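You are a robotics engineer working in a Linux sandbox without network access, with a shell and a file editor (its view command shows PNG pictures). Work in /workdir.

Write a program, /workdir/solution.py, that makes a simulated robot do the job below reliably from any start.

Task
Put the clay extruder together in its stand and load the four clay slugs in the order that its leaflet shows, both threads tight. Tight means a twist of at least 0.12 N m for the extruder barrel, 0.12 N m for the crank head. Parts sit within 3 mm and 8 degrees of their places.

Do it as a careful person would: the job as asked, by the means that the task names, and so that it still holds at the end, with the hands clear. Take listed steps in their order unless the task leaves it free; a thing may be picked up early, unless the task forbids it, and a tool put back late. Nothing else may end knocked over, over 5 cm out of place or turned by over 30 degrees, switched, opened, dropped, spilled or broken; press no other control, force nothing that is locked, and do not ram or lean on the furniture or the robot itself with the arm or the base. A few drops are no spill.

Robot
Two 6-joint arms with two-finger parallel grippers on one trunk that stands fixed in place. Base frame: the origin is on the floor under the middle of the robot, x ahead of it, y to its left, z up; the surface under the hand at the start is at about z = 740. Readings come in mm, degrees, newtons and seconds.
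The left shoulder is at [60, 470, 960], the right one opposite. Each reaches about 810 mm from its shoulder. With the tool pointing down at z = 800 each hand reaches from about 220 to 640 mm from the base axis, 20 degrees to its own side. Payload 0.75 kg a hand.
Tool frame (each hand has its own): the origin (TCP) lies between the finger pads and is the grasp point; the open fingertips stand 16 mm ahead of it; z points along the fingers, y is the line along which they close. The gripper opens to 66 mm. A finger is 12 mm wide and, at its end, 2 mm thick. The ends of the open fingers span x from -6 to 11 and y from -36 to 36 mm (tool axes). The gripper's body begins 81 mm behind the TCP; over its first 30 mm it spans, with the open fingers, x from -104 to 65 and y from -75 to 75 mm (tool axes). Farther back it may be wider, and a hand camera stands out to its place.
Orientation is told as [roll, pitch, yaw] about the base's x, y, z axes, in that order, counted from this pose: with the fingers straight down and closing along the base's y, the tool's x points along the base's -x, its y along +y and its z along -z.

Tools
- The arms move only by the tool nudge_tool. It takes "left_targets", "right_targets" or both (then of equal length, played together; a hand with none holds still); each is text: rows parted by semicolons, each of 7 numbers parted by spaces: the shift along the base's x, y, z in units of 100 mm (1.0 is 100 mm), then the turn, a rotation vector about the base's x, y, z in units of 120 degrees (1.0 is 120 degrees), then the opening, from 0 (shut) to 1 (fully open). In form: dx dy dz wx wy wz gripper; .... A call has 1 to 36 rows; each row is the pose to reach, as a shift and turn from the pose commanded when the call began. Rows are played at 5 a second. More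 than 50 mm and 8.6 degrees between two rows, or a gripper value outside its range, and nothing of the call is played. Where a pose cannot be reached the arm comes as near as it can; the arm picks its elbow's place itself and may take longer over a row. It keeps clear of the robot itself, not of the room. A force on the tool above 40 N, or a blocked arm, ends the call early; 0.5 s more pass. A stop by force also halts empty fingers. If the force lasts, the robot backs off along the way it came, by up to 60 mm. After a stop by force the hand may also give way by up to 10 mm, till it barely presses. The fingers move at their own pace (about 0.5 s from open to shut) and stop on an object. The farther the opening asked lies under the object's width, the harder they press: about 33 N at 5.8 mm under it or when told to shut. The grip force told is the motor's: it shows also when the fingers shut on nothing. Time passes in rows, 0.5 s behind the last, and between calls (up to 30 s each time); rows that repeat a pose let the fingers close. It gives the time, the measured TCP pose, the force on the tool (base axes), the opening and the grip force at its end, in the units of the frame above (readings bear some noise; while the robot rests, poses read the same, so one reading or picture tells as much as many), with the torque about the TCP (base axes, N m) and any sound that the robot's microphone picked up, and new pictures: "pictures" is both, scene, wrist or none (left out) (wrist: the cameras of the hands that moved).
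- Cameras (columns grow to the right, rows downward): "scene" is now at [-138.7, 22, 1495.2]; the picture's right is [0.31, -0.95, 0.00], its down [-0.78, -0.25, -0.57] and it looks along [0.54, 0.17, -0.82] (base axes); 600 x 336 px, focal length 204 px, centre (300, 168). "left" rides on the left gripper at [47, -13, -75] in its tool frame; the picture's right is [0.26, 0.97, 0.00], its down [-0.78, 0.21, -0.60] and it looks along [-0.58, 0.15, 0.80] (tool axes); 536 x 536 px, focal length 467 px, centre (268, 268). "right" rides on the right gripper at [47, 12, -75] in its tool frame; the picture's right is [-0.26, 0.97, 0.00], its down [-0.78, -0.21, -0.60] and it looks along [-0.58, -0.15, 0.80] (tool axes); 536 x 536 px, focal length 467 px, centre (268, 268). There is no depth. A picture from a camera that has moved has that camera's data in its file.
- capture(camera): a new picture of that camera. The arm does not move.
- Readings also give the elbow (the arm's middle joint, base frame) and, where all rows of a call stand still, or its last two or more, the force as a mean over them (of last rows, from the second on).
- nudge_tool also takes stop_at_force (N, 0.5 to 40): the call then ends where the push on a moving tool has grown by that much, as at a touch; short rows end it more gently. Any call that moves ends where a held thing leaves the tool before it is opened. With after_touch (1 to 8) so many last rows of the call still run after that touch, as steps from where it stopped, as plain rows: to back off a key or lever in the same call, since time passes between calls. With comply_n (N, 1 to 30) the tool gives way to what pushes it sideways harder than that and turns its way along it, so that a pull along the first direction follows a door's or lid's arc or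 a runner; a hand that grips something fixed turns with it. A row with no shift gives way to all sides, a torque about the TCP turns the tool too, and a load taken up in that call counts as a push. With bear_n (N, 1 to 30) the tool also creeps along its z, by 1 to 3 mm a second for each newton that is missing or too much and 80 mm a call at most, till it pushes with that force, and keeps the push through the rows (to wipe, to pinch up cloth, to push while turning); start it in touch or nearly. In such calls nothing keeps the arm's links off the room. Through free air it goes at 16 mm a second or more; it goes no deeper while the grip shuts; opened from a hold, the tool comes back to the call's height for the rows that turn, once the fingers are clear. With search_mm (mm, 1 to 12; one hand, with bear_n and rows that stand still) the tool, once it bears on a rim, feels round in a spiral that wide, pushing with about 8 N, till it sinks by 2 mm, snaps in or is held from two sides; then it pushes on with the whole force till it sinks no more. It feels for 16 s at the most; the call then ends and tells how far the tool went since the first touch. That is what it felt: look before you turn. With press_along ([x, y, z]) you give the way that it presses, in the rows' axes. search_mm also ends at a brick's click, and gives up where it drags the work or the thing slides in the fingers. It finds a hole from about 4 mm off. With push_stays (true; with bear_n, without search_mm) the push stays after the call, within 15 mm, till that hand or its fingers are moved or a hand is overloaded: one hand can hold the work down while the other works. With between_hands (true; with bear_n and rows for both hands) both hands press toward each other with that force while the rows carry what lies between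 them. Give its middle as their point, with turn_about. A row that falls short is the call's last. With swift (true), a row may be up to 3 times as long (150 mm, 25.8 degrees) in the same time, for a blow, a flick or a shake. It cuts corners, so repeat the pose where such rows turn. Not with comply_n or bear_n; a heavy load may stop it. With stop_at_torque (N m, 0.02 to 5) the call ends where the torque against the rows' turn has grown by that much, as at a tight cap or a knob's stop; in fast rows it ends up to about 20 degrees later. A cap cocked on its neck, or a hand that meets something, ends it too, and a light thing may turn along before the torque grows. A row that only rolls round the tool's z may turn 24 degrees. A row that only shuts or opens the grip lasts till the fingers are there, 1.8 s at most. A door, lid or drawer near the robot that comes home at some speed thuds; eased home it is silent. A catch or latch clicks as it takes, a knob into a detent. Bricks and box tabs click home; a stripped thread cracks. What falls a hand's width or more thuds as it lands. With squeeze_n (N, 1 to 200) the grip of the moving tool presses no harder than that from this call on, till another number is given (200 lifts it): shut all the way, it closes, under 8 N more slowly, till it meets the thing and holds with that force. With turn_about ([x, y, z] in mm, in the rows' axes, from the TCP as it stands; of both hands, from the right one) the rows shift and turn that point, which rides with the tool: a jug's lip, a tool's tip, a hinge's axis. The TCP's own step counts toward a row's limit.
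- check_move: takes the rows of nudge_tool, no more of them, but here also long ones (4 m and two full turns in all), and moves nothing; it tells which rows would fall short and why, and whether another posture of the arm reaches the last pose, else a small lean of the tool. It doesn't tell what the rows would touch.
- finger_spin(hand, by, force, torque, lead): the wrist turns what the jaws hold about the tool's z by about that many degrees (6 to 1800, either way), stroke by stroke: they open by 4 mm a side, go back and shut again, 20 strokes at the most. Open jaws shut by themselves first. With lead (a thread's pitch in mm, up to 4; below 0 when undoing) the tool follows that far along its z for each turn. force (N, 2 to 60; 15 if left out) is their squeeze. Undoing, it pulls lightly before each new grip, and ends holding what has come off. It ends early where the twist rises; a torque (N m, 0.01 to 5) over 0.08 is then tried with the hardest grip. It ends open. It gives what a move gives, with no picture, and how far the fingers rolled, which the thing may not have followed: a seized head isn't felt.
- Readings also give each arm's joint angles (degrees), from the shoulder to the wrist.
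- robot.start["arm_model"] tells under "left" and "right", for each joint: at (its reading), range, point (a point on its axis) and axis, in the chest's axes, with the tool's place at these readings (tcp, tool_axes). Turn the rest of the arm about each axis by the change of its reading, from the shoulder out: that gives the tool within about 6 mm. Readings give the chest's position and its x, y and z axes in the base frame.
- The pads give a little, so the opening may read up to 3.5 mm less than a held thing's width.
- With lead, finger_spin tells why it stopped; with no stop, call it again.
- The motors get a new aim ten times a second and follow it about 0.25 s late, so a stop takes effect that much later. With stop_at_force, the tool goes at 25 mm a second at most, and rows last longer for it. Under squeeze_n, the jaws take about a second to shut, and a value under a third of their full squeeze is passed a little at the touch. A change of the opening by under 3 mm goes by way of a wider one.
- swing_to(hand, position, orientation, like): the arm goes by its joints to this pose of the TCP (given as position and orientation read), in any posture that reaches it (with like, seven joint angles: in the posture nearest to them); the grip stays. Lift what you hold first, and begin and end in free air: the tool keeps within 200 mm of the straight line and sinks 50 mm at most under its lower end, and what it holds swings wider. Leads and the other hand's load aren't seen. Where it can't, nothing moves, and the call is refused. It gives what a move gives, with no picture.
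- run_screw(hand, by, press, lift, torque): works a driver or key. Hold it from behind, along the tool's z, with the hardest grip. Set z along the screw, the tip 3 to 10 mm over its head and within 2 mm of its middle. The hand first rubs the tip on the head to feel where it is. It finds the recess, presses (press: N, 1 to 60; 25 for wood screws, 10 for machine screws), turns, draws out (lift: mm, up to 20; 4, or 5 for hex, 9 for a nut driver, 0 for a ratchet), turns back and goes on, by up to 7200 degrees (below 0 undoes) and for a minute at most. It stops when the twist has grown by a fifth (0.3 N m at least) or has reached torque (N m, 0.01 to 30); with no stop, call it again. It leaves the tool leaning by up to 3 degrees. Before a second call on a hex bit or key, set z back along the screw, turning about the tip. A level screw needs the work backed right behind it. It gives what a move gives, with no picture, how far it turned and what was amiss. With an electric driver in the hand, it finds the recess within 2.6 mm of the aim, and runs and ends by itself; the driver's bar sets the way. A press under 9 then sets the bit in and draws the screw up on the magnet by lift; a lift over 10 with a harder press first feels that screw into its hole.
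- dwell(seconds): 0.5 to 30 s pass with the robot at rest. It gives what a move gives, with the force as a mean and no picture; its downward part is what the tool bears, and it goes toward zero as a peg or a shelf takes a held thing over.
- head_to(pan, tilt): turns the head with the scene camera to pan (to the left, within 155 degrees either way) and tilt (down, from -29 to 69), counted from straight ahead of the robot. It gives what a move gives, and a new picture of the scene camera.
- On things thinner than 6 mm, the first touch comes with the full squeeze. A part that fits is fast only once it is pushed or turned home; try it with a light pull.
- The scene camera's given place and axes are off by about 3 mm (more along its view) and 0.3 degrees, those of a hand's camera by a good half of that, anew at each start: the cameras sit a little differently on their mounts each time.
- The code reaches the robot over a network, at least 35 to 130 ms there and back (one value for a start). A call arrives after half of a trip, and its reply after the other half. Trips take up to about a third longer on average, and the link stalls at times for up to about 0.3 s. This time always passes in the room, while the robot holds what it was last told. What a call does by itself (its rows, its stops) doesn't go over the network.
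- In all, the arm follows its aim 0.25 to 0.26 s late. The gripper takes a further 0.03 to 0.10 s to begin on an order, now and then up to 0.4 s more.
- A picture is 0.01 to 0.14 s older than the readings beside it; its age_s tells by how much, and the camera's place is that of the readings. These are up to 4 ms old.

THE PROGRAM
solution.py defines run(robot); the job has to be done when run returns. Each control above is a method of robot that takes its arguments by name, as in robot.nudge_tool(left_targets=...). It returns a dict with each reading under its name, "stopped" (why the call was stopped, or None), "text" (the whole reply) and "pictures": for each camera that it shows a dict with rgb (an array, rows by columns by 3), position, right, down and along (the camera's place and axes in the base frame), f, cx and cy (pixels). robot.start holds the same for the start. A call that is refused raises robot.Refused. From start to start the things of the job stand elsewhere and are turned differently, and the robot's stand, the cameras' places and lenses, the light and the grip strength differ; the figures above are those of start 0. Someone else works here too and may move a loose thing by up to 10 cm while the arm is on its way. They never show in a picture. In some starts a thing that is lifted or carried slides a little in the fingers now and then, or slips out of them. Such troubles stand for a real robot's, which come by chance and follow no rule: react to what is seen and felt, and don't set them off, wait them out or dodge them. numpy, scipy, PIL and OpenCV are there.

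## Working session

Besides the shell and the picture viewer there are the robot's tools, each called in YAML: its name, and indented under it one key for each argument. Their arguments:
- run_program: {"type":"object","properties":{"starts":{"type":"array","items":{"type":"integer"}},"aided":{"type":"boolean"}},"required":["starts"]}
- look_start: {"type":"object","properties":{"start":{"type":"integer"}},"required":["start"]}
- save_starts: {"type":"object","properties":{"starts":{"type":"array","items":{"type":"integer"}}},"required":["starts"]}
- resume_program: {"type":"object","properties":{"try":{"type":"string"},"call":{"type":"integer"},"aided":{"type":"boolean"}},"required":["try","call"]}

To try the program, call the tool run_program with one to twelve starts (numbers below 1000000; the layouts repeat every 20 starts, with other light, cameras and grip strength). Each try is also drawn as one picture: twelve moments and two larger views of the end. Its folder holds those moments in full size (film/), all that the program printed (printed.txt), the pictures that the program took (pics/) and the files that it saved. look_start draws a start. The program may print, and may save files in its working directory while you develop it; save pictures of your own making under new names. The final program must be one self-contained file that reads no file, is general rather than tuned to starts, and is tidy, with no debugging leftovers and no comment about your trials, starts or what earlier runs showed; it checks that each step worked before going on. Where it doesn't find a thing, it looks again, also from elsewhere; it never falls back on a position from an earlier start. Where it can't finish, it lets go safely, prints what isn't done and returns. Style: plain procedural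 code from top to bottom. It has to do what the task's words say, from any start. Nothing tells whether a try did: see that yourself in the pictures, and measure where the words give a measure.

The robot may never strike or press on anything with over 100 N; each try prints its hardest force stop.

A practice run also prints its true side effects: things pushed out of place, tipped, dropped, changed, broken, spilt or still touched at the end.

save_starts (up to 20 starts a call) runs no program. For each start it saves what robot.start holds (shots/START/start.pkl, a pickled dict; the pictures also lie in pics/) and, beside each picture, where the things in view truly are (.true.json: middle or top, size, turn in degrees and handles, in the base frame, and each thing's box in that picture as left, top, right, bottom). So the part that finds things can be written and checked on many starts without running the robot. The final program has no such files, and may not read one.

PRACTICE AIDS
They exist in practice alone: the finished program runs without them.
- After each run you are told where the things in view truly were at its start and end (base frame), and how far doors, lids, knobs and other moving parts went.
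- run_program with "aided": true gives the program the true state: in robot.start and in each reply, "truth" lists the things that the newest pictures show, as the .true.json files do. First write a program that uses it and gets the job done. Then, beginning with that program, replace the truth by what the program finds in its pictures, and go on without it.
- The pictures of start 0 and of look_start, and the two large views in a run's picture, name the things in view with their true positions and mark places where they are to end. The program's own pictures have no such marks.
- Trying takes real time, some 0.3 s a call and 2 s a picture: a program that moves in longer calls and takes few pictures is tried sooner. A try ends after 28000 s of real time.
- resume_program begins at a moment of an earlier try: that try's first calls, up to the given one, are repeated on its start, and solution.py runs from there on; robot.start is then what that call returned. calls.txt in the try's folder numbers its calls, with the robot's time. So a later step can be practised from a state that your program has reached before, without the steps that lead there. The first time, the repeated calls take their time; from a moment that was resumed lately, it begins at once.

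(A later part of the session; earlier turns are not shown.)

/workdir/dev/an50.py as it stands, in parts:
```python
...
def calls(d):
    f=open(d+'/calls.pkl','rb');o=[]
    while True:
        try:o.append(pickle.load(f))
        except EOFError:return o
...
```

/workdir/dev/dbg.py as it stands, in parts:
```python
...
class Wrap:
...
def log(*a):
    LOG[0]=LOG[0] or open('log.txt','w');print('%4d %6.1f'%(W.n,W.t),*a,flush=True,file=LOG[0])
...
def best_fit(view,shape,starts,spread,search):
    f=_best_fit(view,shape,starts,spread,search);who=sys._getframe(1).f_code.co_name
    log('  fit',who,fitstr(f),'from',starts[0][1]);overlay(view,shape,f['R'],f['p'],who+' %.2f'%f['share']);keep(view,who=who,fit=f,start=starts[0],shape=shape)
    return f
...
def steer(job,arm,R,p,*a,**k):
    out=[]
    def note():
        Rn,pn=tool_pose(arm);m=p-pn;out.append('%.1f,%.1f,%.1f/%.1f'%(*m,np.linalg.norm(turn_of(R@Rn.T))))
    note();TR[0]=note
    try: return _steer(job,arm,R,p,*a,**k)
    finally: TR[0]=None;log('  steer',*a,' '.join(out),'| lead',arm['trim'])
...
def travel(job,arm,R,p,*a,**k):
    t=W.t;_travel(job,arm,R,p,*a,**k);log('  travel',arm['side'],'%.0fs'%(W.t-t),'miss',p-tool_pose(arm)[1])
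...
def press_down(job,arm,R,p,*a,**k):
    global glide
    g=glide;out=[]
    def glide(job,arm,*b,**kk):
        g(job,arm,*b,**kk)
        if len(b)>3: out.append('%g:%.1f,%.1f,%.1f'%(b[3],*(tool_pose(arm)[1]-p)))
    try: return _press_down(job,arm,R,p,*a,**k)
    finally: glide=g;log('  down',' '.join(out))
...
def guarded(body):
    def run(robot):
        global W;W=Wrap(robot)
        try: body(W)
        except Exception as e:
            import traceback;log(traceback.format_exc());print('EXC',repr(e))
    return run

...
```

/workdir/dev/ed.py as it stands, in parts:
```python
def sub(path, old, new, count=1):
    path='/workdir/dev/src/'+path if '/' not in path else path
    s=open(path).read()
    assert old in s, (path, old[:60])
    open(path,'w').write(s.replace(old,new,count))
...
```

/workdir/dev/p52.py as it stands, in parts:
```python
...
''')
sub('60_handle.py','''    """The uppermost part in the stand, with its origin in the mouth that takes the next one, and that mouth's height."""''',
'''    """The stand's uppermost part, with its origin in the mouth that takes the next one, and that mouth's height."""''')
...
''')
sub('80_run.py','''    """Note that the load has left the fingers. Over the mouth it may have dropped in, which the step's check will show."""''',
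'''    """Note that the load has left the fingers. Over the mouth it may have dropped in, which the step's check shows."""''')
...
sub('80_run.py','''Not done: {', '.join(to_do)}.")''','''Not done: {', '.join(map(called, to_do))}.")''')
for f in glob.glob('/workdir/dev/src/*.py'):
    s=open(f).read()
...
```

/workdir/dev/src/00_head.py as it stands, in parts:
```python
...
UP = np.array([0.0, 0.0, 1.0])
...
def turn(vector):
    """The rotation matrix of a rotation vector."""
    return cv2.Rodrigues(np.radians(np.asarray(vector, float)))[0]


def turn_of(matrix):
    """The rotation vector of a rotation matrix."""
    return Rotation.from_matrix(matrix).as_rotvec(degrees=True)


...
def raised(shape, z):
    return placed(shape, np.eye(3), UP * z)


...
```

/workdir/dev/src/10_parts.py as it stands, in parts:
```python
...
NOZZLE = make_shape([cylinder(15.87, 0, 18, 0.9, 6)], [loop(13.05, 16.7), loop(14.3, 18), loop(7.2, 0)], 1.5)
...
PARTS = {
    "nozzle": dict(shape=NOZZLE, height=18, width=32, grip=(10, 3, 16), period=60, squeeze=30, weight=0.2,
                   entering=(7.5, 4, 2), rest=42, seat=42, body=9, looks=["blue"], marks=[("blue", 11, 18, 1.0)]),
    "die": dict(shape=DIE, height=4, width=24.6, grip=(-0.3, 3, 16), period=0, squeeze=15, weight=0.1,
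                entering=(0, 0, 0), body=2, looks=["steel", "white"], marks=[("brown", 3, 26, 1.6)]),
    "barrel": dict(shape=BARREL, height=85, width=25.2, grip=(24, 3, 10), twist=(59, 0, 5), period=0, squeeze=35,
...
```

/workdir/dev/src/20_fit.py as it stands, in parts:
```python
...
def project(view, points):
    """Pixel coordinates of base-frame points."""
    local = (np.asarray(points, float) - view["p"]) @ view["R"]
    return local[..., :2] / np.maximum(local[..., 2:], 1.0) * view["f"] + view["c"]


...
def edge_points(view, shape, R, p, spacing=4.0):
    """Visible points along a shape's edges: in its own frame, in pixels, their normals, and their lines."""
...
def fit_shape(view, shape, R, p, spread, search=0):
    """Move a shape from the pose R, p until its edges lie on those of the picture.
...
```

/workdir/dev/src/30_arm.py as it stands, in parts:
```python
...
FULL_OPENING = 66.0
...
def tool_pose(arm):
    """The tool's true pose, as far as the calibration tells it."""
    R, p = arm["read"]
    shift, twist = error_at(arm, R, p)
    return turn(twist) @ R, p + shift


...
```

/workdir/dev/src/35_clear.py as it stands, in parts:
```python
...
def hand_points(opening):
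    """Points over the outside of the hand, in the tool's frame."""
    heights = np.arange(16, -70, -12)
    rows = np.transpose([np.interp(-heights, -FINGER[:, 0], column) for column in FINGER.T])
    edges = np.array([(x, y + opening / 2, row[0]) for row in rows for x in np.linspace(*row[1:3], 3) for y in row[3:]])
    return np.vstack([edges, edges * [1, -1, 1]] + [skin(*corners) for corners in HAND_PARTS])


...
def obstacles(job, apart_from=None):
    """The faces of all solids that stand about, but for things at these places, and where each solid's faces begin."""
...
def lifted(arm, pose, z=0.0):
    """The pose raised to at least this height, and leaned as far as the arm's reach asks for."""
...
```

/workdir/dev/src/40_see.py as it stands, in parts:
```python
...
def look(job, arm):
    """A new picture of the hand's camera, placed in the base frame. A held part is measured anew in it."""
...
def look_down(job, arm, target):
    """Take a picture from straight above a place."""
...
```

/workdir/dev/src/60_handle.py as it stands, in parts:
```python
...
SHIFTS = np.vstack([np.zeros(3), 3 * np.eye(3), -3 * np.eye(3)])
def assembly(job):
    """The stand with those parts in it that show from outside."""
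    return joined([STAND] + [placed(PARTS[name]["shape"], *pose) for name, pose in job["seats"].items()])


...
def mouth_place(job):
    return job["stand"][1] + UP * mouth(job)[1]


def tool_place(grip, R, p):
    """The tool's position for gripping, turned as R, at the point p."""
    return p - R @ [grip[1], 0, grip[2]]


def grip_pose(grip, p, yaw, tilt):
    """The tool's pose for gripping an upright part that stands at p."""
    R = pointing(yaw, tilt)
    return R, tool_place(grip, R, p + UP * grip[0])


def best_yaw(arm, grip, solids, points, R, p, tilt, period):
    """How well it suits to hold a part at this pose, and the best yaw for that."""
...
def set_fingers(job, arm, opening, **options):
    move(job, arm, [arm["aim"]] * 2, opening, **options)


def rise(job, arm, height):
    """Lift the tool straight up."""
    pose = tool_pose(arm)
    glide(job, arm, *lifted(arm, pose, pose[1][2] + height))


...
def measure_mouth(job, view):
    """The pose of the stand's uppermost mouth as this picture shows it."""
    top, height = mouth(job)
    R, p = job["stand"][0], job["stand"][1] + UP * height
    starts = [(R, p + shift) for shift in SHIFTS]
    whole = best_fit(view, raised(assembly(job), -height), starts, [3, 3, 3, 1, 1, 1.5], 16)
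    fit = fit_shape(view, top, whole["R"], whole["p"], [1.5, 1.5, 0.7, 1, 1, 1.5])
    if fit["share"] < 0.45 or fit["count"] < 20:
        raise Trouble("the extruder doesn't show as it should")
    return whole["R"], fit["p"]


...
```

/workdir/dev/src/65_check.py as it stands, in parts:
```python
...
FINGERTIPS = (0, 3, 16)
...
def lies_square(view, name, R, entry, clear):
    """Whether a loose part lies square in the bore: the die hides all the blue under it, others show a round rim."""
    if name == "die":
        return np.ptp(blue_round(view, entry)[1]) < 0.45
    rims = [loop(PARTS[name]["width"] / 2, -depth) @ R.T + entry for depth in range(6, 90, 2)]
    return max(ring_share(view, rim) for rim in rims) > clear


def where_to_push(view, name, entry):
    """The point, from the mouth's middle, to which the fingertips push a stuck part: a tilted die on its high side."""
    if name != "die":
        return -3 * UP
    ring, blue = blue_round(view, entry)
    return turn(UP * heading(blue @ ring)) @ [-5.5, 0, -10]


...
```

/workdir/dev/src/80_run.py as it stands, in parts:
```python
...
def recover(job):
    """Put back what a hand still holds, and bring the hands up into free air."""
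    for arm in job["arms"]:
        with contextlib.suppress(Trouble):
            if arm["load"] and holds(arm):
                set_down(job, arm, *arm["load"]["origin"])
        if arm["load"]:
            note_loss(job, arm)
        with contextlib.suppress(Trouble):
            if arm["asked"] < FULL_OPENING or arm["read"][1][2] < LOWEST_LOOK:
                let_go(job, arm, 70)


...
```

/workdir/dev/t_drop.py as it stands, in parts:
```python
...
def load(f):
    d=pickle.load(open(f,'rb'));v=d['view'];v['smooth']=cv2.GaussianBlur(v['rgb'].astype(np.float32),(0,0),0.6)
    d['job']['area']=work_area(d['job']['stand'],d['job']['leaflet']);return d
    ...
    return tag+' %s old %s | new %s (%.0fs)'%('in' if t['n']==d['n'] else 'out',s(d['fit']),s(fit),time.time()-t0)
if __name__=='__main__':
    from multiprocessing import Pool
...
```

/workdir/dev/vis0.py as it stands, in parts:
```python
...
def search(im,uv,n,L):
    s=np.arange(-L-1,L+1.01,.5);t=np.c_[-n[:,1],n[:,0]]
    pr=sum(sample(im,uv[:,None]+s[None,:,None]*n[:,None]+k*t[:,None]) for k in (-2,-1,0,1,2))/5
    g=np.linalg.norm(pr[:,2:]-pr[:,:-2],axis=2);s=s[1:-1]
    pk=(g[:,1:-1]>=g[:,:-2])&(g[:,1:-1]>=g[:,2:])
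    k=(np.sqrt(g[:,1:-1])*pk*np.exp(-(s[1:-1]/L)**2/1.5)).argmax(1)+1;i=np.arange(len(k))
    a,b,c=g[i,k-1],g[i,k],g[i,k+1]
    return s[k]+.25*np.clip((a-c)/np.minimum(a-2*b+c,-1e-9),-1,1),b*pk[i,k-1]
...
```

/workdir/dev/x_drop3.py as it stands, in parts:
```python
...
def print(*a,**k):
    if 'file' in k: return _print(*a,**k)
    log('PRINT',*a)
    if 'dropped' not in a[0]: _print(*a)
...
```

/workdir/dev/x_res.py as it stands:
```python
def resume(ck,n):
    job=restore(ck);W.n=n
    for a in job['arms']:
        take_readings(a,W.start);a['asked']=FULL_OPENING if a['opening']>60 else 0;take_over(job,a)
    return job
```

```bash
cd /workdir; sed -n '/^ 167 /,/^ 195 /p' runs/041_start278/log.txt | cut -c1-250; sed -n '/CHECKPOINT nozzle/,/CHECKPOINT die/p' runs/041_start278/log.txt | tail -22 | cut -c1-220; cat dev/zoom2.py; python3 dev/zoom2.py 4 90 330 041_start278:65,83,85,95,97,99,122,124,142,166,168,170
```

```text
 167  381.3   travel right 7s miss [-0.1 -0.6 -2.3]
 168  382.1   fit fallen die lean 4 hd 13 share 0.78 n 51 p [474.2  32.9 803.5] r [-0.9  3.6 -2.4] sd [1.  0.8 1.7 2.2 2.  7.9] from [478.4  35.5 805.3]
 168  382.1   fit fallen die lean 26 hd -163 share 0.57 n 54 p [479.2  34.9 800.6] r [-39.  -12.3 173.6] sd [1.1 0.8 1.8 6.3 5.6 6.4] from [483.9  45.1 805.3]
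 168  382.1   fit fallen die lean 6 hd 52 share 0.72 n 51 p [473.2  31.9 805.1] r [-0.8  6.7 90.5] sd [1.  0.8 1.7 2.2 2.1 8.2] from [467.4  35.5 805.3]
 168  382.1   fit fallen die lean 7 hd 161 share 0.67 n 52 p [476.4  32.7 803. ] r [-2.3 -6.4  1.4] sd [1.1 0.8 1.8 2.9 2.8 7.2] from [483.9  26.  805.3]
 168  382.1   perched  right die -> None
 168  382.1 poke  right [  0.4   5.5 -10. ] 8
 169  384.9   travel right 3s miss [0.5 1.1 1.8]
 170  385.7   fit measure_mouth share 0.82 n 738 p [478.4  34.1 803.6] r [-0.8  0.3  0.2] sd [0.1 0.1 0.1 0.1 0.1 0.1] from [478.4  35.5 800.3]
 170  385.7   measure_mouth   -> (R[-0.8  0.3  0.2] [478.3  34.1 804. ])
 171  389.9   fingers 0 -> 0.0 12.5
 173  393.1   steer 1.0 3 0.6,5.0,-10.6/0.3 -1.2,1.1,-1.6/0.3 0.6,0.2,-1.7/0.1 | lead [ 0.   0.3 -0.3  0.1  0.1  0. ]
 186  418.1 STOP nudge_tool stopped in row 4 (right hand): the force on the tool passed its limit at 40 N (the readings are from after the stop); the commanded pose is now the measured one
 186  418.1 TEXT nudge_tool stopped in row 4 (right hand): the force on the tool passed its limit at 40 N (the readings are from after the stop); the commanded pose is now the measured one
 187  418.9   down 0:0.2,0.1,28.6 0:-1.0,-0.1,21.1 0:-0.0,-0.1,13.1 0:-0.0,0.6,8.8 0:1.4,0.4,7.5 0:1.1,0.9,6.7 0:1.2,0.8,6.9 0.5:0.9,0.5,7.0 1:1.3,0.8,6.4 2:1.1,0.4,6.5 4:0.1,-1.1,5.2 4:0.3,-1.1,4.9
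 187  418.9 poke TROUBLE the right arm was stopped: stopped in row 4 (right hand): the force on the tool passed its limit at 40 N (the readings are from after the stop); the commanded pose is now the measured one
 187  418.9 check_inside TROUBLE the right arm was stopped: stopped in row 4 (right hand): the force on the tool passed its limit at 40 N (the readings are from after the stop); the commanded pose is now the measured one
 187  418.9 PRINT Trouble with the die: the right arm was stopped: stopped in row 4 (right hand): the force on the tool passed its limit at 40 N (the readings are from after the stop); the commanded pose is now the measured one
 187  418.9 recover 
 189  426.5   fingers 66.0 -> 20.3 0.0
 190  430.4   rise 70 [ 0.   0.4 74.5]
 190  430.4 check_inside  right die
 191  438.1   travel right 8s miss [-0.1  0.6  2.7]
 192  438.9   fit measure_mouth share 0.67 n 524 p [477.8  35.7 803.2] r [-0.6  0.1  0.6] sd [0.1 0.1 0.1 0.1 0.1 0.1] from [478.4  35.5 800.3]
 192  438.9 measure_mouth TROUBLE the extruder doesn't show as it should
 192  438.9 check_inside TROUBLE the extruder doesn't show as it should
 192  438.9 PRINT Trouble with the die: the extruder doesn't show as it should
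 192  438.9 recover 
 194  441.6   fingers 66.0 -> 21.2 0.1
 195  444.8   rise 70 [-0.4 -1.5 67.1]
  46  113.4 put_in  right nozzle
  47  114.2   fit measure_load share 0.90 n 264 p [ 3.1  0.  16.5] r [  41.  -151.6   -8.4] sd [0.1 0.  0.2 0.3 0.2 0.3] from [ 3.1 -0.  16.4]
  48  119.2   travel right 5s miss [ 1.1 -0.2  0.9]
  49  120.0   fit measure_load share 0.94 n 263 p [ 3.3  0.1 16.3] r [  41.2 -151.1   -8.7] sd [0.1 0.  0.2 0.3 0.2 0.3] from [ 3.1  0.  16.5]
  49  120.0   fit measure_mouth share 0.87 n 423 p [479.1  32.8 793.9] r [-0.8  0.2 -0.1] sd [0.1 0.  0.1 0.1 0.1 0.1] from [478.4  35.5 791. ]
  49  120.0   measure_mouth   -> (R[-0.8  0.2 -0.1] [479.1  32.8 794. ])
  50  121.8   steer 2 3 -2.4,-4.8,-1.2/0.6 0.0,0.9,1.5/0.4 | lead [ 0.  -0.  -0.1  0.  -0.  -0.1]
  51  122.6   fit measure_load share 0.96 n 265 p [ 3.3  0.1 16.3] r [  41.2 -151.2   -8.6] sd [0.1 0.  0.1 0.3 0.2 0.3] from [ 3.3  0.1 16.3]
  51  122.6   fingertip_room right -> 7.95
  58  133.8   steer 0.6 1.5 0.0,0.8,-6.0/0.3 -0.1,0.8,-1.1/0.2 -1.0,0.1,-1.9/0.2 -0.2,1.3,1.3/0.3 0.4,-0.6,0.5/0.3 -0.6,-0.4,-0.1/0.4 0.3,0.9,1.4/0.4 0.2,-0.2,0.1/0.2 | lead [ 0.   0.1  0.  -0.  -0.2 -0.1]
  58  133.8   line_up  right nozzle -> (R[-0.7  0.4 30.4] [479.1  32.8 794. ])
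  58  133.8   fingertip_room right -> 7.95
  61  139.4   down 0:-0.2,-0.1,3.3 0:-0.2,0.6,2.0 0:0.3,0.5,-1.0
  61  139.4   lower  right nozzle R[-0.7  0.4 30.4] [479.1  32.8 794. ] -> True
  63  142.2   fingers 66.0 -> 66.0 0.2
  64  144.3   rise 33 [-0.4  0.8 34.7]
  64  144.3 look_at  right [478.4  35.5 791.3] 210 0 16
  65  147.0   travel right 3s miss [1.3 0.8 2.5]
  66  147.8   fit measure_seat share 0.92 n 417 p [479.6  35.2 783. ] r [-0.4 -0.3  0. ] sd [0.1 0.1 0.2 0.1 0.1 0.1] from [478.4  35.5 782.3]
  66  147.8   fit measure_seat share 0.92 n 119 p [479.5  35.2 783.5] r [-0.8 -0.1 57.6] sd [0.2 0.2 0.2 0.5 0.5 1.6] from [479.6  35.2 783. ]
  66  147.8   measure_seat  right nozzle -> ((R[-0.8 -0.1 57.6] [479.5  35.2 783.5]) 0.53 0.26)
  66  147.8 CHECKPOINT die
# zoom2 cols z half size run:call ... : crops round the stand's axis from saved fit views
import sys,glob,pickle,cv2,numpy as np
for f in sorted(glob.glob('dev/src/*.py'))[:3]: exec(open(f).read())
cols=int(sys.argv[1]);half=float(sys.argv[2]);S=int(sys.argv[3]);T=[]
for a in sys.argv[4:]:
  r,ns=a.split(':')
  for n in ns.split(','):
    f=sorted(glob.glob('runs/%s*/views/%04d_*.pkl'%(r,int(n))))[-1];v=pickle.load(open(f,'rb'))
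    P=v['fit']['p'];c=project(v,P);h=half*v['f']/np.linalg.norm(P-v['p']);s=-S/(2*h)
    im=(255*(v['rgb'][...,::-1]/255.)**.6).astype(np.uint8)
    o=cv2.warpAffine(im,np.array([[s,0,S/2-c[0]*s],[0,s,S/2-c[1]*s]]),(S,S),flags=cv2.INTER_CUBIC);cv2.putText(o,r[4:]+' '+n,(3,14),0,.45,(0,255,255));T.append(o)
while len(T)%cols:T.append(T[0]*0)
cv2.imwrite('view/tmp.png',np.vstack([np.hstack(T[k:k+cols]) for k in range(0,len(T),cols)]))Traceback (most recent call last):
  File "/workdir/dev/zoom2.py", line 8, in <module>
    f=sorted(glob.glob('runs/%s*/views/%04d_*.pkl'%(r,int(n))))[-1];v=pickle.load(open(f,'rb'))
      ~~~~~~~~~~~~~~~~~~~~~~~~~~~~~~~~~~~~~~~~~~~~~~~~~~~~~~~~~^^^^
IndexError: list index out of range
```

View /workdir/view/tmp.png

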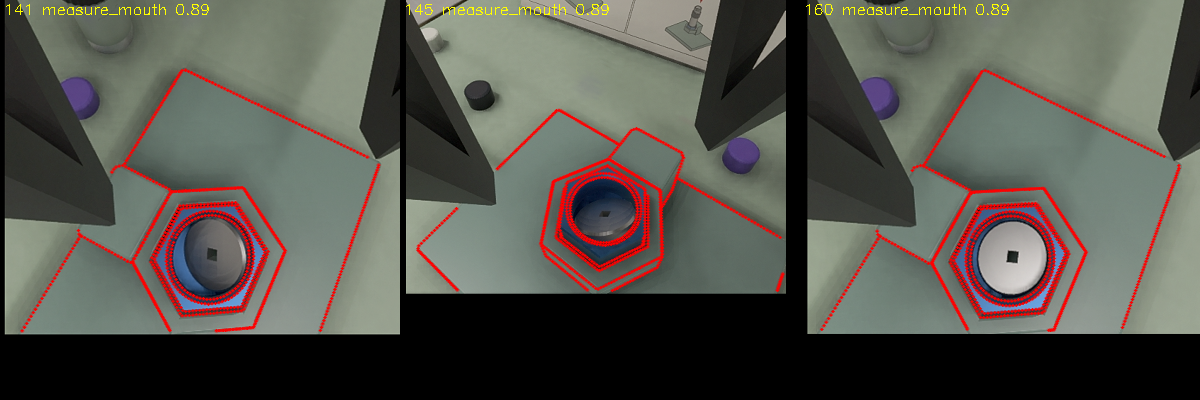

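```bash
cd /workdir; python3 dev/zoom2.py 4 34 320 041_start278:66,72,83,85,95,97,99,122,142,166,170,192
```

```text
(no output)
```

View /workdir/view/tmp.png

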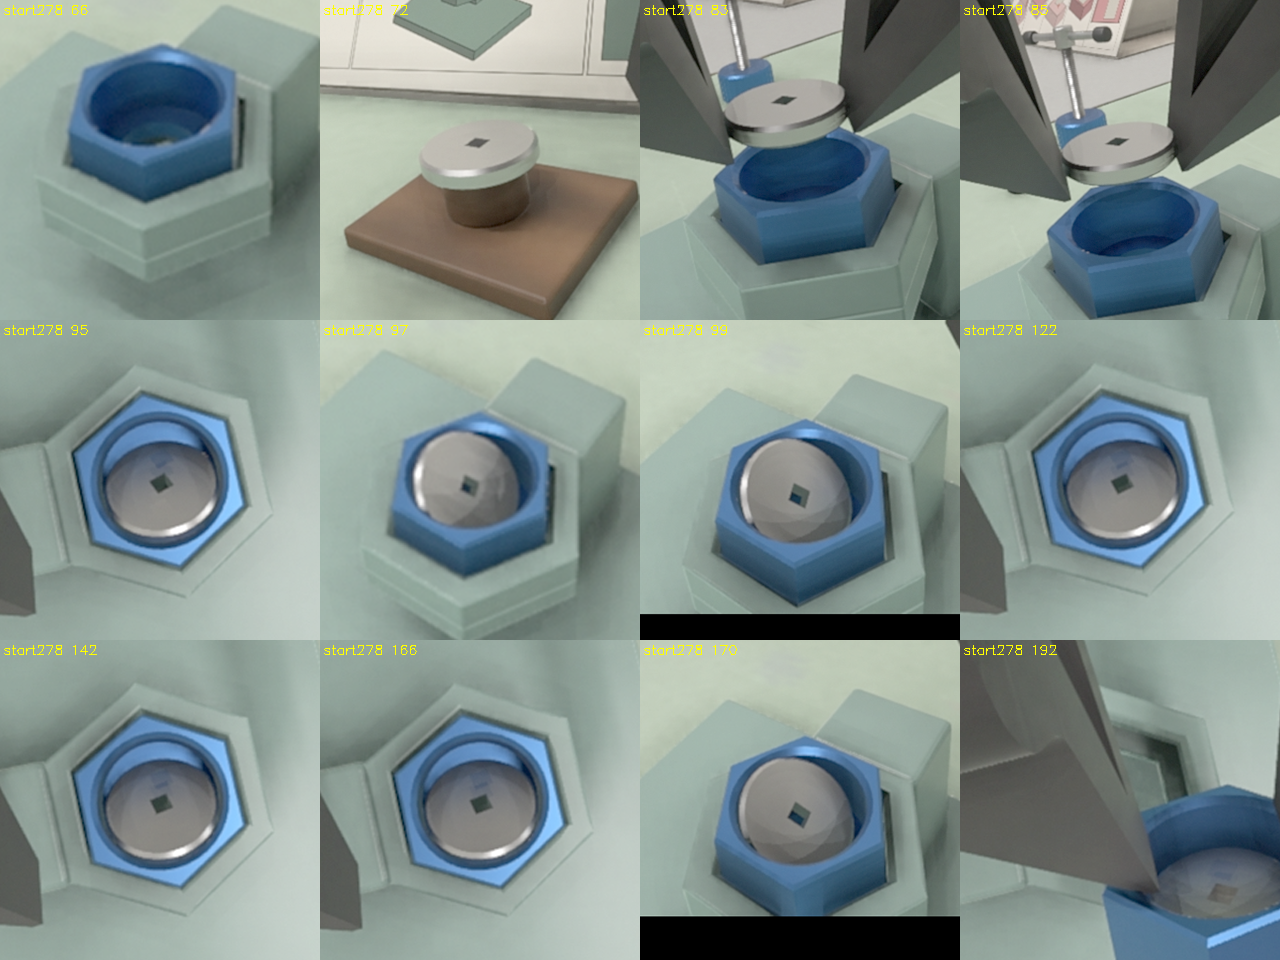

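```bash
cd /workdir; cat > dev/an53.py <<'EOF'
import sys,glob,re,numpy as np
np.set_printoptions(precision=1,suppress=True)
def vec(s): return np.array([float(x) for x in s.split()])
rows={}
for d in sorted(glob.glob('/workdir/runs/0[234]*/log.txt')):
    if int(d.split('/')[3][:3])<27: continue
    cur=None;whole=None;hov=False
    for l in open(d):
        w=l.split()
        if len(w)<4: continue
        if w[2]=='put_in': cur=w[4];hov=True
        if w[2] in('check_inside','screw','recover'): hov=False
        if w[2:4]==['fit','measure_mouth']: whole=vec(re.search(r' p \[([^\]]*)\]',l).group(1))
        if w[2]=='measure_mouth' and '->' in l and hov:
            p=vec(re.findall(r'\[([^\]]*)\]',l)[-1]);rows.setdefault(cur,[]).append((d.split('/')[3],w[0],p-whole))
for k,v in rows.items():
    e=np.array([np.linalg.norm(x[2][:2]) for x in v]);z=np.array([x[2][2] for x in v])
    print(k,len(v),'xy pct',np.percentile(e,[50,80,90,97,100]),'z',np.percentile(z,[0,10,50,90,100]))
    for x in v:
        if np.linalg.norm(x[2][:2])>1.5: print('    ',x)
EOF
python3 dev/an53.py; ls runs/041_start278/ov | sed -n 20,34p
```

```text
nozzle 52 xy pct [0.  0.  0.  0.1 0.3] z [-0.2  0.   0.   0.1  0.6]
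die 49 xy pct [0.3 0.7 0.8 1.1 2.2] z [-0.9 -0.1  0.4  0.8  1.5]
     ('041_start278', '83', array([ 1.4,  1.7, -0.9]))
barrel 48 xy pct [0.3 0.4 0.5 0.7 0.8] z [-0.4  0.3  0.5  1.   1.5]
purple 49 xy pct [0.6 0.9 1.  1.2 1.3] z [-0.7 -0.4  0.   0.3  0.6]
white 49 xy pct [0.6 0.8 0.9 1.1 1.2] z [-0.5 -0.3  0.   0.4  0.6]
pink 48 xy pct [0.6 0.8 1.  1.2 1.3] z [-0.9 -0.4  0.   0.3  0.9]
black 46 xy pct [0.6 0.8 0.9 1.1 1.2] z [-0.9 -0.5 -0.1  0.2  0.5]
piston 47 xy pct [0.6 0.8 0.9 1.1 1.4] z [-0.6 -0.2  0.   0.2  0.6]
crank 47 xy pct [0.5 0.8 0.9 1.1 1.2] z [-0.9 -0.3  0.   0.4  0.6]
0049_020_measure_load.png
0049_021_measure_mouth.png
0051_022_measure_load.png
0066_023_measure_seat.png
0066_024_measure_seat.png
0070_025_fit_part.png
0072_026_fit_part.png
0081_027_measure_load.png
0083_028_measure_load.png
0083_029_measure_mouth.png
0085_030_measure_load.png
0095_031_measure_mouth.png
0097_032_fallen.png
0097_033_fallen.png
0097_034_fallen.png
```

```bash
cd /workdir; cat > dev/an54.py <<'EOF'
import sys,glob,pickle,numpy as np
for f in sorted(glob.glob('/workdir/dev/src/*.py')): exec(open(f).read())
np.set_printoptions(precision=1,suppress=True)
def ld(f):
    d=pickle.load(open(f,'rb'));d['smooth']=cv2.GaussianBlur(d['rgb'].astype(np.float32),(0,0),0.6);return d
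def crop(v,shape,R,p,S=420,half=30):
    c=project(v,p);h=half*v['f']/np.linalg.norm(p-v['p']);s=-S/(2*h);M=np.array([[s,0,S/2-c[0]*s],[0,s,S/2-c[1]*s]])
    im=(255*(v['rgb'][...,::-1]/255.)**.6).astype(np.uint8);o=cv2.warpAffine(im,M,(S,S),flags=cv2.INTER_CUBIC)
    for u in edge_points(v,shape,R,p)[1]: cv2.circle(o,tuple(int(x) for x in M@np.r_[u,1]*8),10,(0,0,255),-1,cv2.LINE_AA,3)
    return o
v=ld('/workdir/runs/041_start278/views/0083_029.pkl');w=v['fit'];top=raised(NOZZLE,-18)
a=fit_shape(v,top,w['R'],w['p'],[1.5,1.5,.7,1,1,1.5]);b=fit_shape(v,top,w['R'],w['p'],[.4,.4,.5,.7,.7,1.5])
print(w['p'],w['share'],a['p'],a['share'],a['count'],turn_of(a['R']),b['p'],b['share'],turn_of(b['R']))
cv2.imwrite('/workdir/view/tmp.png',np.hstack([crop(v,v['shape'],w['R'],w['p']),crop(v,top,a['R'],a['p']),crop(v,top,b['R'],b['p'])]))
EOF
python3 dev/an54.py
```

```text
[479.3  36.8 804.3] 0.8588691353797913 [480.7  38.5 803.4] 0.560326099395752 195 [ 2.1 -1.1 -1. ] [479.1  36.4 804.5] 0.5969495177268982 [0.1 0.1 0.9]
```

View /workdir/view/tmp.png

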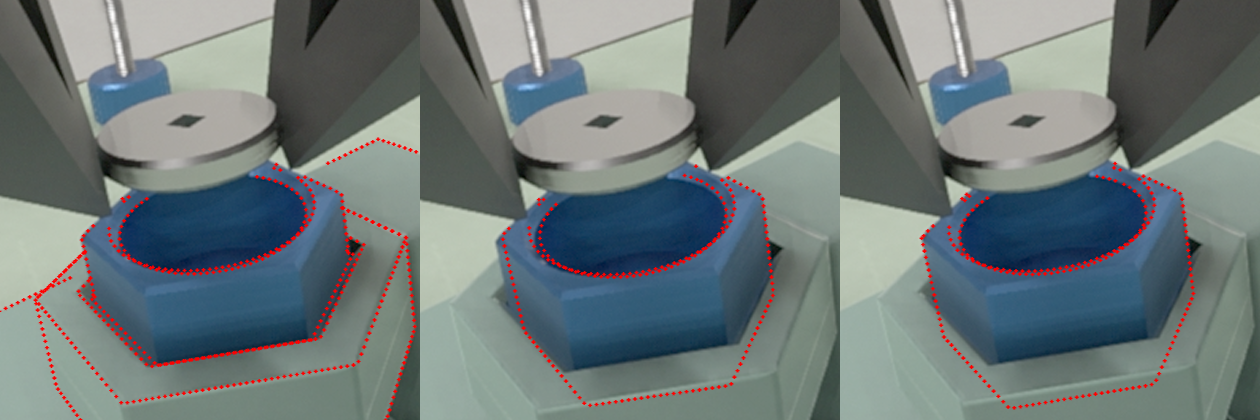

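```bash
cd /workdir; cat > dev/an55.py <<'EOF'
import sys,glob,pickle,re,numpy as np
for f in sorted(glob.glob('/workdir/dev/src/*.py')): exec(open(f).read())
np.set_printoptions(precision=2,suppress=True)
def one(f):
    v=pickle.load(open(f,'rb'))
    if v.get('who')!='measure_mouth': return None
    n=len(v['shape']['solids'])
    if n==3: return None
    v['smooth']=cv2.GaussianBlur(v['rgb'].astype(np.float32),(0,0),0.6);w=v['fit']
    name='nozzle' if n==4 else 'barrel';top=raised(PARTS[name]['shape'],-PARTS[name]['height'])
    a=fit_shape(v,top,w['R'],w['p'],[1.5,1.5,.7,1,1,1.5]);t2=dict(top,planes=v['shape']['planes'])
    b=fit_shape(v,t2,w['R'],w['p'],[1.5,1.5,.7,1,1,1.5]);c=fit_shape(v,t2,w['R'],w['p'],[.6,.6,.7,.7,.7,1.5])
    down=np.linalg.norm((v['p']-w['p'])[:2])<25
    return (name,down),f.split('/')[3]+f[-13:-8],[(np.linalg.norm((x['p']-w['p'])[:2]),(x['p']-w['p'])[2],x['share'],x['count']) for x in (a,b,c)],np.linalg.norm((a['p']-b['p'])[:2])
if __name__=='__main__':
    from multiprocessing import Pool
    cv2.setNumThreads(1)
    fs=[f.replace('/ov/','/views/').replace('_measure_mouth.png','.pkl') for f in sorted(glob.glob('/workdir/runs/0[34]*/ov/*measure_mouth.png')+glob.glob('/workdir/runs/028*/ov/*measure_mouth.png'))]
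    import os;fs=[f for f in fs if os.path.exists(f)]
    with Pool(2) as P: rs=[r for r in P.map(one,fs) if r]
    for k in sorted({r[0] for r in rs}):
        A=np.array([r[2] for r in rs if r[0]==k]);print(k,len(A),'a-b',np.percentile([r[3] for r in rs if r[0]==k],[50,90,100]))
        for i in range(3): print('   xy',np.percentile(A[:,i,0],[50,90,98,100]),'z',np.percentile(A[:,i,1],[0,50,100]),'share',np.percentile(A[:,i,2],[0,3,10,50]),'n',A[:,i,3].min())
    for r in rs:
        if r[2][1][2]<0.6 or r[2][1][0]>1.4: print(r[0],r[1],np.array(r[2]).ravel())
EOF
timeout 560 python3 dev/an55.py
```

```text
('barrel', np.False_) 182 a-b [0.03 0.1  0.82]
   xy [0.57 0.98 1.22 1.38] z [-0.97 -0.01  0.86] share [0.72 0.78 0.82 0.89] n 135.0
   xy [0.59 1.01 1.21 1.38] z [-0.97 -0.04  0.65] share [0.75 0.78 0.82 0.89] n 123.0
   xy [0.53 0.91 1.15 1.22] z [-0.87 -0.    0.93] share [0.74 0.77 0.81 0.88] n 122.0
('barrel', np.True_) 161 a-b [0.   0.   0.03]
   xy [0.63 1.03 1.2  1.25] z [-1.22 -0.03  0.73] share [0.78 0.84 0.88 0.95] n 209.0
   xy [0.63 1.03 1.19 1.25] z [-1.22 -0.03  0.73] share [0.78 0.84 0.88 0.95] n 205.0
   xy [0.61 1.   1.17 1.23] z [-1.05  0.03  0.74] share [0.8  0.84 0.88 0.95] n 205.0
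('nozzle', np.False_) 71 a-b [0.05 0.29 2.9 ]
   xy [0.28 0.68 1.5  2.2 ] z [-0.87  0.49  1.57] share [0.32 0.72 0.8  0.89] n 148.0
   xy [0.33 0.74 0.91 1.03] z [-0.2   0.62  1.55] share [0.23 0.82 0.85 0.92] n 116.0
   xy [0.3  0.68 0.8  0.85] z [0.11 0.59 1.56] share [0.24 0.81 0.85 0.92] n 116.0
('nozzle', np.True_) 48 a-b [0. 0. 0.]
   xy [0.1  0.21 0.82 1.05] z [-0.26  0.51  1.37] share [0.42 0.43 0.8  0.99] n 81.0
   xy [0.1  0.21 0.82 1.05] z [-0.26  0.51  1.37] share [0.42 0.43 0.8  0.99] n 81.0
   xy [0.1  0.2  0.39 0.54] z [-0.26  0.51  1.38] share [0.41 0.43 0.8  0.99] n 84.0
('nozzle', np.True_) 041_start278/0192 [ 0.29 -0.08  0.45 95.    0.29 -0.08  0.45 95.    0.26 -0.13  0.45 96.  ]
('nozzle', np.True_) 041_start278/0197 [ 0.48  0.06  0.42 93.    0.48  0.06  0.42 93.    0.25 -0.1   0.41 93.  ]
('nozzle', np.True_) 041_start278/0202 [  1.05  -0.18   0.43 112.     1.05  -0.18   0.43 112.     0.26   0.07
   0.42 111.  ]
('nozzle', np.True_) 041_start278/0207 [ 0.8   0.04  0.43 81.    0.8   0.04  0.43 81.    0.38 -0.05  0.44 84.  ]
('nozzle', np.True_) 041_start278/0212 [  0.62  -0.01   0.49  98.     0.62  -0.01   0.49  98.     0.54  -0.05
   0.48 100.  ]
('nozzle', np.False_) 041_start278/0216 [  1.74  -0.11   0.32 273.     0.22  -0.2    0.23 237.     0.22   0.11
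   0.24 237.  ]
```

```bash
cd /workdir; cat dev/x_res.py dev/x1.py; ls runs/041_start278/ck; sed -n 92,98p runs/041_start278/calls.txt | cut -c1-160; python3 - <<'EOF'
import pickle,numpy as np
np.set_printoptions(precision=1,suppress=True)
f=open('/workdir/runs/041_start278/calls.pkl','rb')
while True:
    try: c=pickle.load(f)
    except EOFError: break
    if 108<=c['n']<=118 or 174<=c['n']<=190: print(c['n'],c['rows'],c['true'][1],c['aim'][1]-c['read'][1],np.array(c['F']),c['op'],c['true'][0][:,2])
EOF
```

```text
def resume(ck,n):
    job=restore(ck);W.n=n
    for a in job['arms']:
        take_readings(a,W.start);a['asked']=FULL_OPENING if a['opening']>60 else 0;take_over(job,a)
    return job
def body(robot):
    job=resume('/workdir/runs/038_start237/ck/0086_die.pkl',137);job['put_in'].append('die');job['working']=job['arms'][1];job['places'].pop('die',None)
    try: check_inside(job,job['working'],'die');print('OK')
    except Trouble as e: print(e)
run=guarded(body)
0027_nozzle.pkl
0066_die.pkl
92 197.6 s nudge_tool
93 199.8 s nudge_tool
94 207.1 s nudge_tool
95 207.9 s nudge_tool
96 214.8 s nudge_tool
97 215.6 s nudge_tool
98 218.4 s nudge_tool
108 7 [476.5  37.3 823.6] [ 3.3  3.5 21.7] [-2.2 -1.7 -2. ] 0.0 [ 0.3  0.3 -0.9]
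109 7 [474.9  35.  818.7] [ 5.1  5.8 24.9] [ -8.5 -10.6  -1.8] 0.0 [ 0.3  0.3 -0.9]
110 7 [476.6  36.7 817.5] [ 3.4  4.2 21.2] [8.9 9.6 1.4] 0.0 [ 0.3  0.3 -0.9]
111 7 [477.   37.  816.4] [ 3.1  4.  21.1] [13.9 18.1  2.1] 0.0 [ 0.3  0.3 -0.9]
112 7 [477.4  36.6 816.1] [ 2.7  4.3 20.4] [6.7 9.  1.4] 0.0 [ 0.3  0.3 -0.9]
113 7 [477.2  35.9 816.2] [ 2.3  4.3 16.7] [-0.7 -0.5 -0.1] 0.0 [ 0.3  0.3 -0.9]
114 7 [477.   35.2 815.4] [ 1.8  4.2 14.3] [ 9.4 11.2  5. ] 0.0 [ 0.3  0.3 -0.9]
115 7 [477.2  35.2 815.4] [ 1.6  4.2 13.5] [-5.2 -7.7  1. ] 0.0 [ 0.3  0.3 -0.9]
116 7 [477.4  35.1 815.2] [0.  2.6 7.2] [-4.2 -5.4  4.9] 0.0 [ 0.3  0.3 -0.9]
117 7 [477.8  35.  815.1] [-3.2 -0.8 -5.7] [ 1.1  0.4 11.2] 0.0 [ 0.3  0.3 -0.9]
118 7 [478.1  34.7 814.7] [ -9.9  -8.2 -30.7] [13.1 14.3 22.9] 0.0 [ 0.3  0.3 -0.9]
174 7 [476.5  36.8 838.4] [ 2.9  4.3 20.1] [ -9.4 -12.5  -2.3] 0.0 [ 0.3  0.3 -0.9]
175 7 [475.2  36.6 830.9] [ 4.3  4.6 24.6] [11.7 14.7 -0.2] 0.0 [ 0.3  0.3 -0.9]
176 7 [476.3  36.6 822.9] [ 3.4  4.8 25. ] [10.7 12.7 -2.7] 0.0 [ 0.3  0.3 -0.9]
177 7 [476.3  37.3 818.6] [ 3.5  4.3 21.4] [-10.8 -11.6  -1.8] 0.0 [ 0.3  0.3 -0.9]
178 7 [477.7  37.1 817.3] [ 2.2  4.6 18.3] [-11.7 -16.   -0.9] 0.0 [ 0.3  0.3 -0.9]
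179 7 [477.3  37.5 816.5] [ 2.6  4.1 17.8] [-2.8 -4.1  0.3] 0.0 [ 0.3  0.3 -0.9]
180 7 [477.4  37.4 816.7] [ 2.5  4.2 16.8] [ 0.3 -0.5  2.7] 0.0 [ 0.3  0.3 -0.9]
181 7 [477.2  37.2 816.8] [ 2.   3.7 13.7] [-10.8 -16.    0.9] 0.0 [ 0.3  0.3 -0.9]
182 7 [477.5  37.4 816.2] [ 1.   2.6 11.1] [-2.6 -2.6  4.7] 0.0 [ 0.3  0.3 -0.9]
183 7 [477.4  37.1 816.3] [-0.2  1.3  4. ] [-1.9 -2.9  6.1] 0.0 [ 0.3  0.3 -0.9]
184 7 [476.4  35.6 815. ] [-2.1 -0.8 -7.5] [-11.5 -15.9   8.7] 0.0 [ 0.3  0.3 -0.9]
185 7 [476.6  35.6 814.7] [-2.3 -0.8 -8.6] [ 2.9  2.1 13. ] 0.0 [ 0.3  0.3 -0.9]
187 7 [477.2  35.1 814.8] [ -9.3  -8.1 -34.2] [11.8 14.9  1.7] 0.0 [ 0.3  0.3 -0.9]
188 5 [477.   34.8 816.3] [ 3.9  4.9 21.2] [-1.7 -1.5 -0.8] 0.0 [ 0.3  0.3 -0.9]
189 2 [479.5  33.1 817.4] [ 1.5  6.5 20.1] [ 3.2  2.3 -0.5] 20.3 [ 0.3  0.3 -0.9]
190 12 [479.5  33.6 891.9] [ 2.2  2.1 18.2] [ 7.9 10.5  3. ] 20.6 [ 0.3  0.3 -0.9]
```

```bash
cd /workdir/dev; cat > p53.py <<'EOF'
from ed import *
sub('60_handle.py','''    starts = [(R, p + shift) for shift in SHIFTS]
    whole = best_fit(view, raised(assembly(job), -height), starts, [3, 3, 3, 1, 1, 1.5], 16)
    fit = fit_shape(view, top, whole["R"], whole["p"], [1.5, 1.5, 0.7, 1, 1, 1.5])
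''','''    shape = raised(assembly(job), -height)
    whole = best_fit(view, shape, [(R, p + shift) for shift in SHIFTS], [3, 3, 3, 1, 1, 1.5], 16)
    fit = fit_shape(view, dict(top, planes=shape["planes"]), whole["R"], whole["p"], [0.7, 0.7, 0.7, 0.7, 0.7, 1.5])
''')
sub('80_run.py','''        with contextlib.suppress(Trouble):
            if arm["asked"] < FULL_OPENING or''','''        with contextlib.suppress(Trouble):
            if arm["opening"] < 2:
                rise(job, arm, 30)
            if arm["asked"] < FULL_OPENING or''')
sub('80_run.py','''    """Put back what a hand still holds, and bring the hands up into free air."""''',
'''    """Put back what a hand still holds, and bring the hands up into free air. Shut fingers may be in a bore."""''')
EOF
python3 p53.py; cat > x2.py <<'EOF'
def poke(job, arm, goal, hardest):
    entry = mouth_place(job)
    solids, points = obstacles(job, entry), hand_points(FULL_OPENING)
    choices = [(*best_yaw(arm, FINGERTIPS, solids, points, job["stand"][0], entry + UP * 25, tilt, 0), tilt)
               for tilt in range(0, 45, 4)]
    _, yaw, tilt = max(choices, key=lambda choice: choice[0] - choice[2] / 8)
    travel(job, arm, *lifted(arm, grip_pose(FINGERTIPS, entry + UP * 35, yaw, tilt)))
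    entry = measure_mouth(job, look(job, arm))[1]
    set_fingers(job, arm, 0, squeeze_n=10)
    steer(job, arm, *grip_pose(FINGERTIPS, entry + np.append(goal[:2], 20), yaw, tilt), 1.0, 3)
    R,p=grip_pose(FINGERTIPS, entry + goal, yaw, tilt)
    gap=press_down(job, arm, R,p, 2)
    print('gap',gap,yaw,tilt)
    for swing in (40,-40,40,-40,0):
        S=R@turn(UP*swing)
        glide(job,arm,S,tool_place(FINGERTIPS,S,entry+goal+UP*max(gap-4,0)),press=2)
        S,q=tool_pose(arm);tip=q+S@[3,0,16]-entry;gap=tip[2]-goal[2]
        print(swing,tip,arm['reply'][arm['side']+'_force'])
    rise(job, arm, 32 - goal[2])
    set_fingers(job, arm, FULL_OPENING)
def body(robot):
    job=resume('/workdir/runs/041_start278/ck/0066_die.pkl',95);job['put_in'].append('die');job['working']=arm=job['arms'][1];job['places'].pop('die',None)
    for k in range(3):
        view = look_down(job, arm, mouth_place(job))
        R, entry = measure_mouth(job, view)
        sq=lies_square(view, 'die', R, entry, 0.3);print('square',sq)
        if sq or k==2: break
        poke(job, arm, where_to_push(view, 'die', entry), 4)
run=guarded(body)
EOF
cd ..; python3 dev/build.py dev/dbg.py dev/x_res.py dev/x2.py
```

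```text
1974 lines
```

resume_program:
  try: "041_start278"
  call: 95

```text
start 278: the program ran to its end; ended at 342 s after 51 calls; force stops 0; side effects: none; picture: runs/042_start278/film.png
truly, at the start (base frame, mm): extruder nozzle middle [549.0, -182.0, 749.0], turned -124.0 degrees; die disc middle [606.0, -36.0, 757.0], turned -101.0 degrees; purple clay slug middle [370.0, -64.0, 747.0], turned 85.0 degrees; white clay slug middle [408.0, 191.0, 747.0], turned 56.0 degrees; black clay slug middle [499.0, 194.0, 747.0], turned -72.0 degrees; brass piston middle [361.0, -126.0, 748.0], turned -28.0 degrees; extruder barrel middle [395.0, -235.0, 783.0], turned 67.0 degrees; crank head middle [555.0, 225.0, 779.0], turned 19.0 degrees; label middle [443.0, 373.0, 802.0], turned -90.0 degrees; extruder stand middle [475.0, 35.0, 765.0], turned -90.0 degrees; label stand middle [445.0, 373.0, 771.0], turned -90.0 degrees; oval teal stone middle [415.0, -285.0, 745.0], turned -90.0 degrees; small daisy stone middle [380.0, -332.0, 745.0], turned -70.0 degrees; round yellow stone middle [480.0, -285.0, 745.0], turned -105.0 degrees; purple teardrop stone middle [448.0, -334.0, 745.0], turned -115.0 degrees; pink mailer right inner wall middle [393.0, 463.0, 741.0], turned to -0.0 degrees (shut 90.0, open 0.0)
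truly, at the end (base frame, mm): extruder nozzle middle [475.0, 35.0, 791.0], turned -150.0 degrees; die disc middle [473.0, 38.0, 795.0], turned -83.0 degrees; purple clay slug middle [370.0, -64.0, 747.0], turned 85.0 degrees; white clay slug middle [408.0, 191.0, 747.0], turned 56.0 degrees; pink clay slug middle [322.0, 3.0, 747.0], turned 174.0 degrees; black clay slug middle [499.0, 194.0, 747.0], turned -72.0 degrees; extruder barrel middle [395.0, -235.0, 783.0], turned 67.0 degrees; crank head middle [555.0, 225.0, 779.0], turned 19.0 degrees; extruder stand middle [475.0, 35.0, 765.0], turned -90.0 degrees; label middle [443.0, 373.0, 802.0], turned -90.0 degrees; pink mailer right front ear middle [315.0, 534.0, 741.0], turned to -0.0 degrees (shut 90.0, open 0.0); pink mailer right inner wall middle [393.0, 463.0, 741.0], turned to -0.0 degrees (shut 90.0, open 0.0); pink mailer right outer wall middle [393.0, 525.0, 741.0], turned to -0.0 degrees (shut 90.0, open 0.0); label stand middle [445.0, 373.0, 771.0], turned -90.0 degrees; pink mailer right back ear middle [471.0, 534.0, 741.0], turned to 0.0 degrees (shut 90.0, open 0.0); extruder leaflet middle [772.0, 46.0, 873.0], turned -97.0 degrees
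truly, parts that move: pink mailer right inner wall turns from 90 (shut) to 0 (open) degrees: -0 at the start, -0 to -0 on the way, -0 at the end; pink mailer right front ear turns from 90 (shut) to 0 (open) degrees: -0 at the start, -0 to -0 on the way, -0 at the end; pink mailer right outer wall turns from 90 (shut) to 0 (open) degrees: -0 at the start, -0 to -0 on the way, -0 at the end; pink mailer right back ear turns from 90 (shut) to 0 (open) degrees: 0 at the start, 0 to 0 on the way, 0 at the end; pink mailer front wall turns from 90 (shut) to 0 (open) degrees: 0 at the start, 0 to 0 on the way, 0 at the end
square False
gap 4.89211908627351 50.389413458099526 24
40 [ 3.9  0.6 -6.1] [-4.9, -9.9, 7.4]
-40 [ 8.3 -0.7 -7.1] [3.2, -0.3, 7.0]
40 [ 8.5 -2.8 -7.9] [1.4, -4.0, 5.1]
-40 [ 8.4 -0.9 -8.1] [17.0, 13.7, 5.6]
0 [  6.7   0.4 -10.1] [-3.8, -9.9, 2.4]
square False
gap 0.6087678241506183 50.389413458099526 24
40 [ 5.9 -2.4 -8.6] [-3.0, -9.4, 4.2]
-40 [ 5.6 -1.4 -9. ] [-2.1, -10.8, 3.7]
40 [ 4.2 -1.2 -9.8] [-7.1, -14.4, 3.4]
-40 [ 4.8 -1.8 -8. ] [-11.0, -19.8, 3.5]
0 [  5.3   1.4 -11.9] [13.7, 13.4, 3.2]
square False
```

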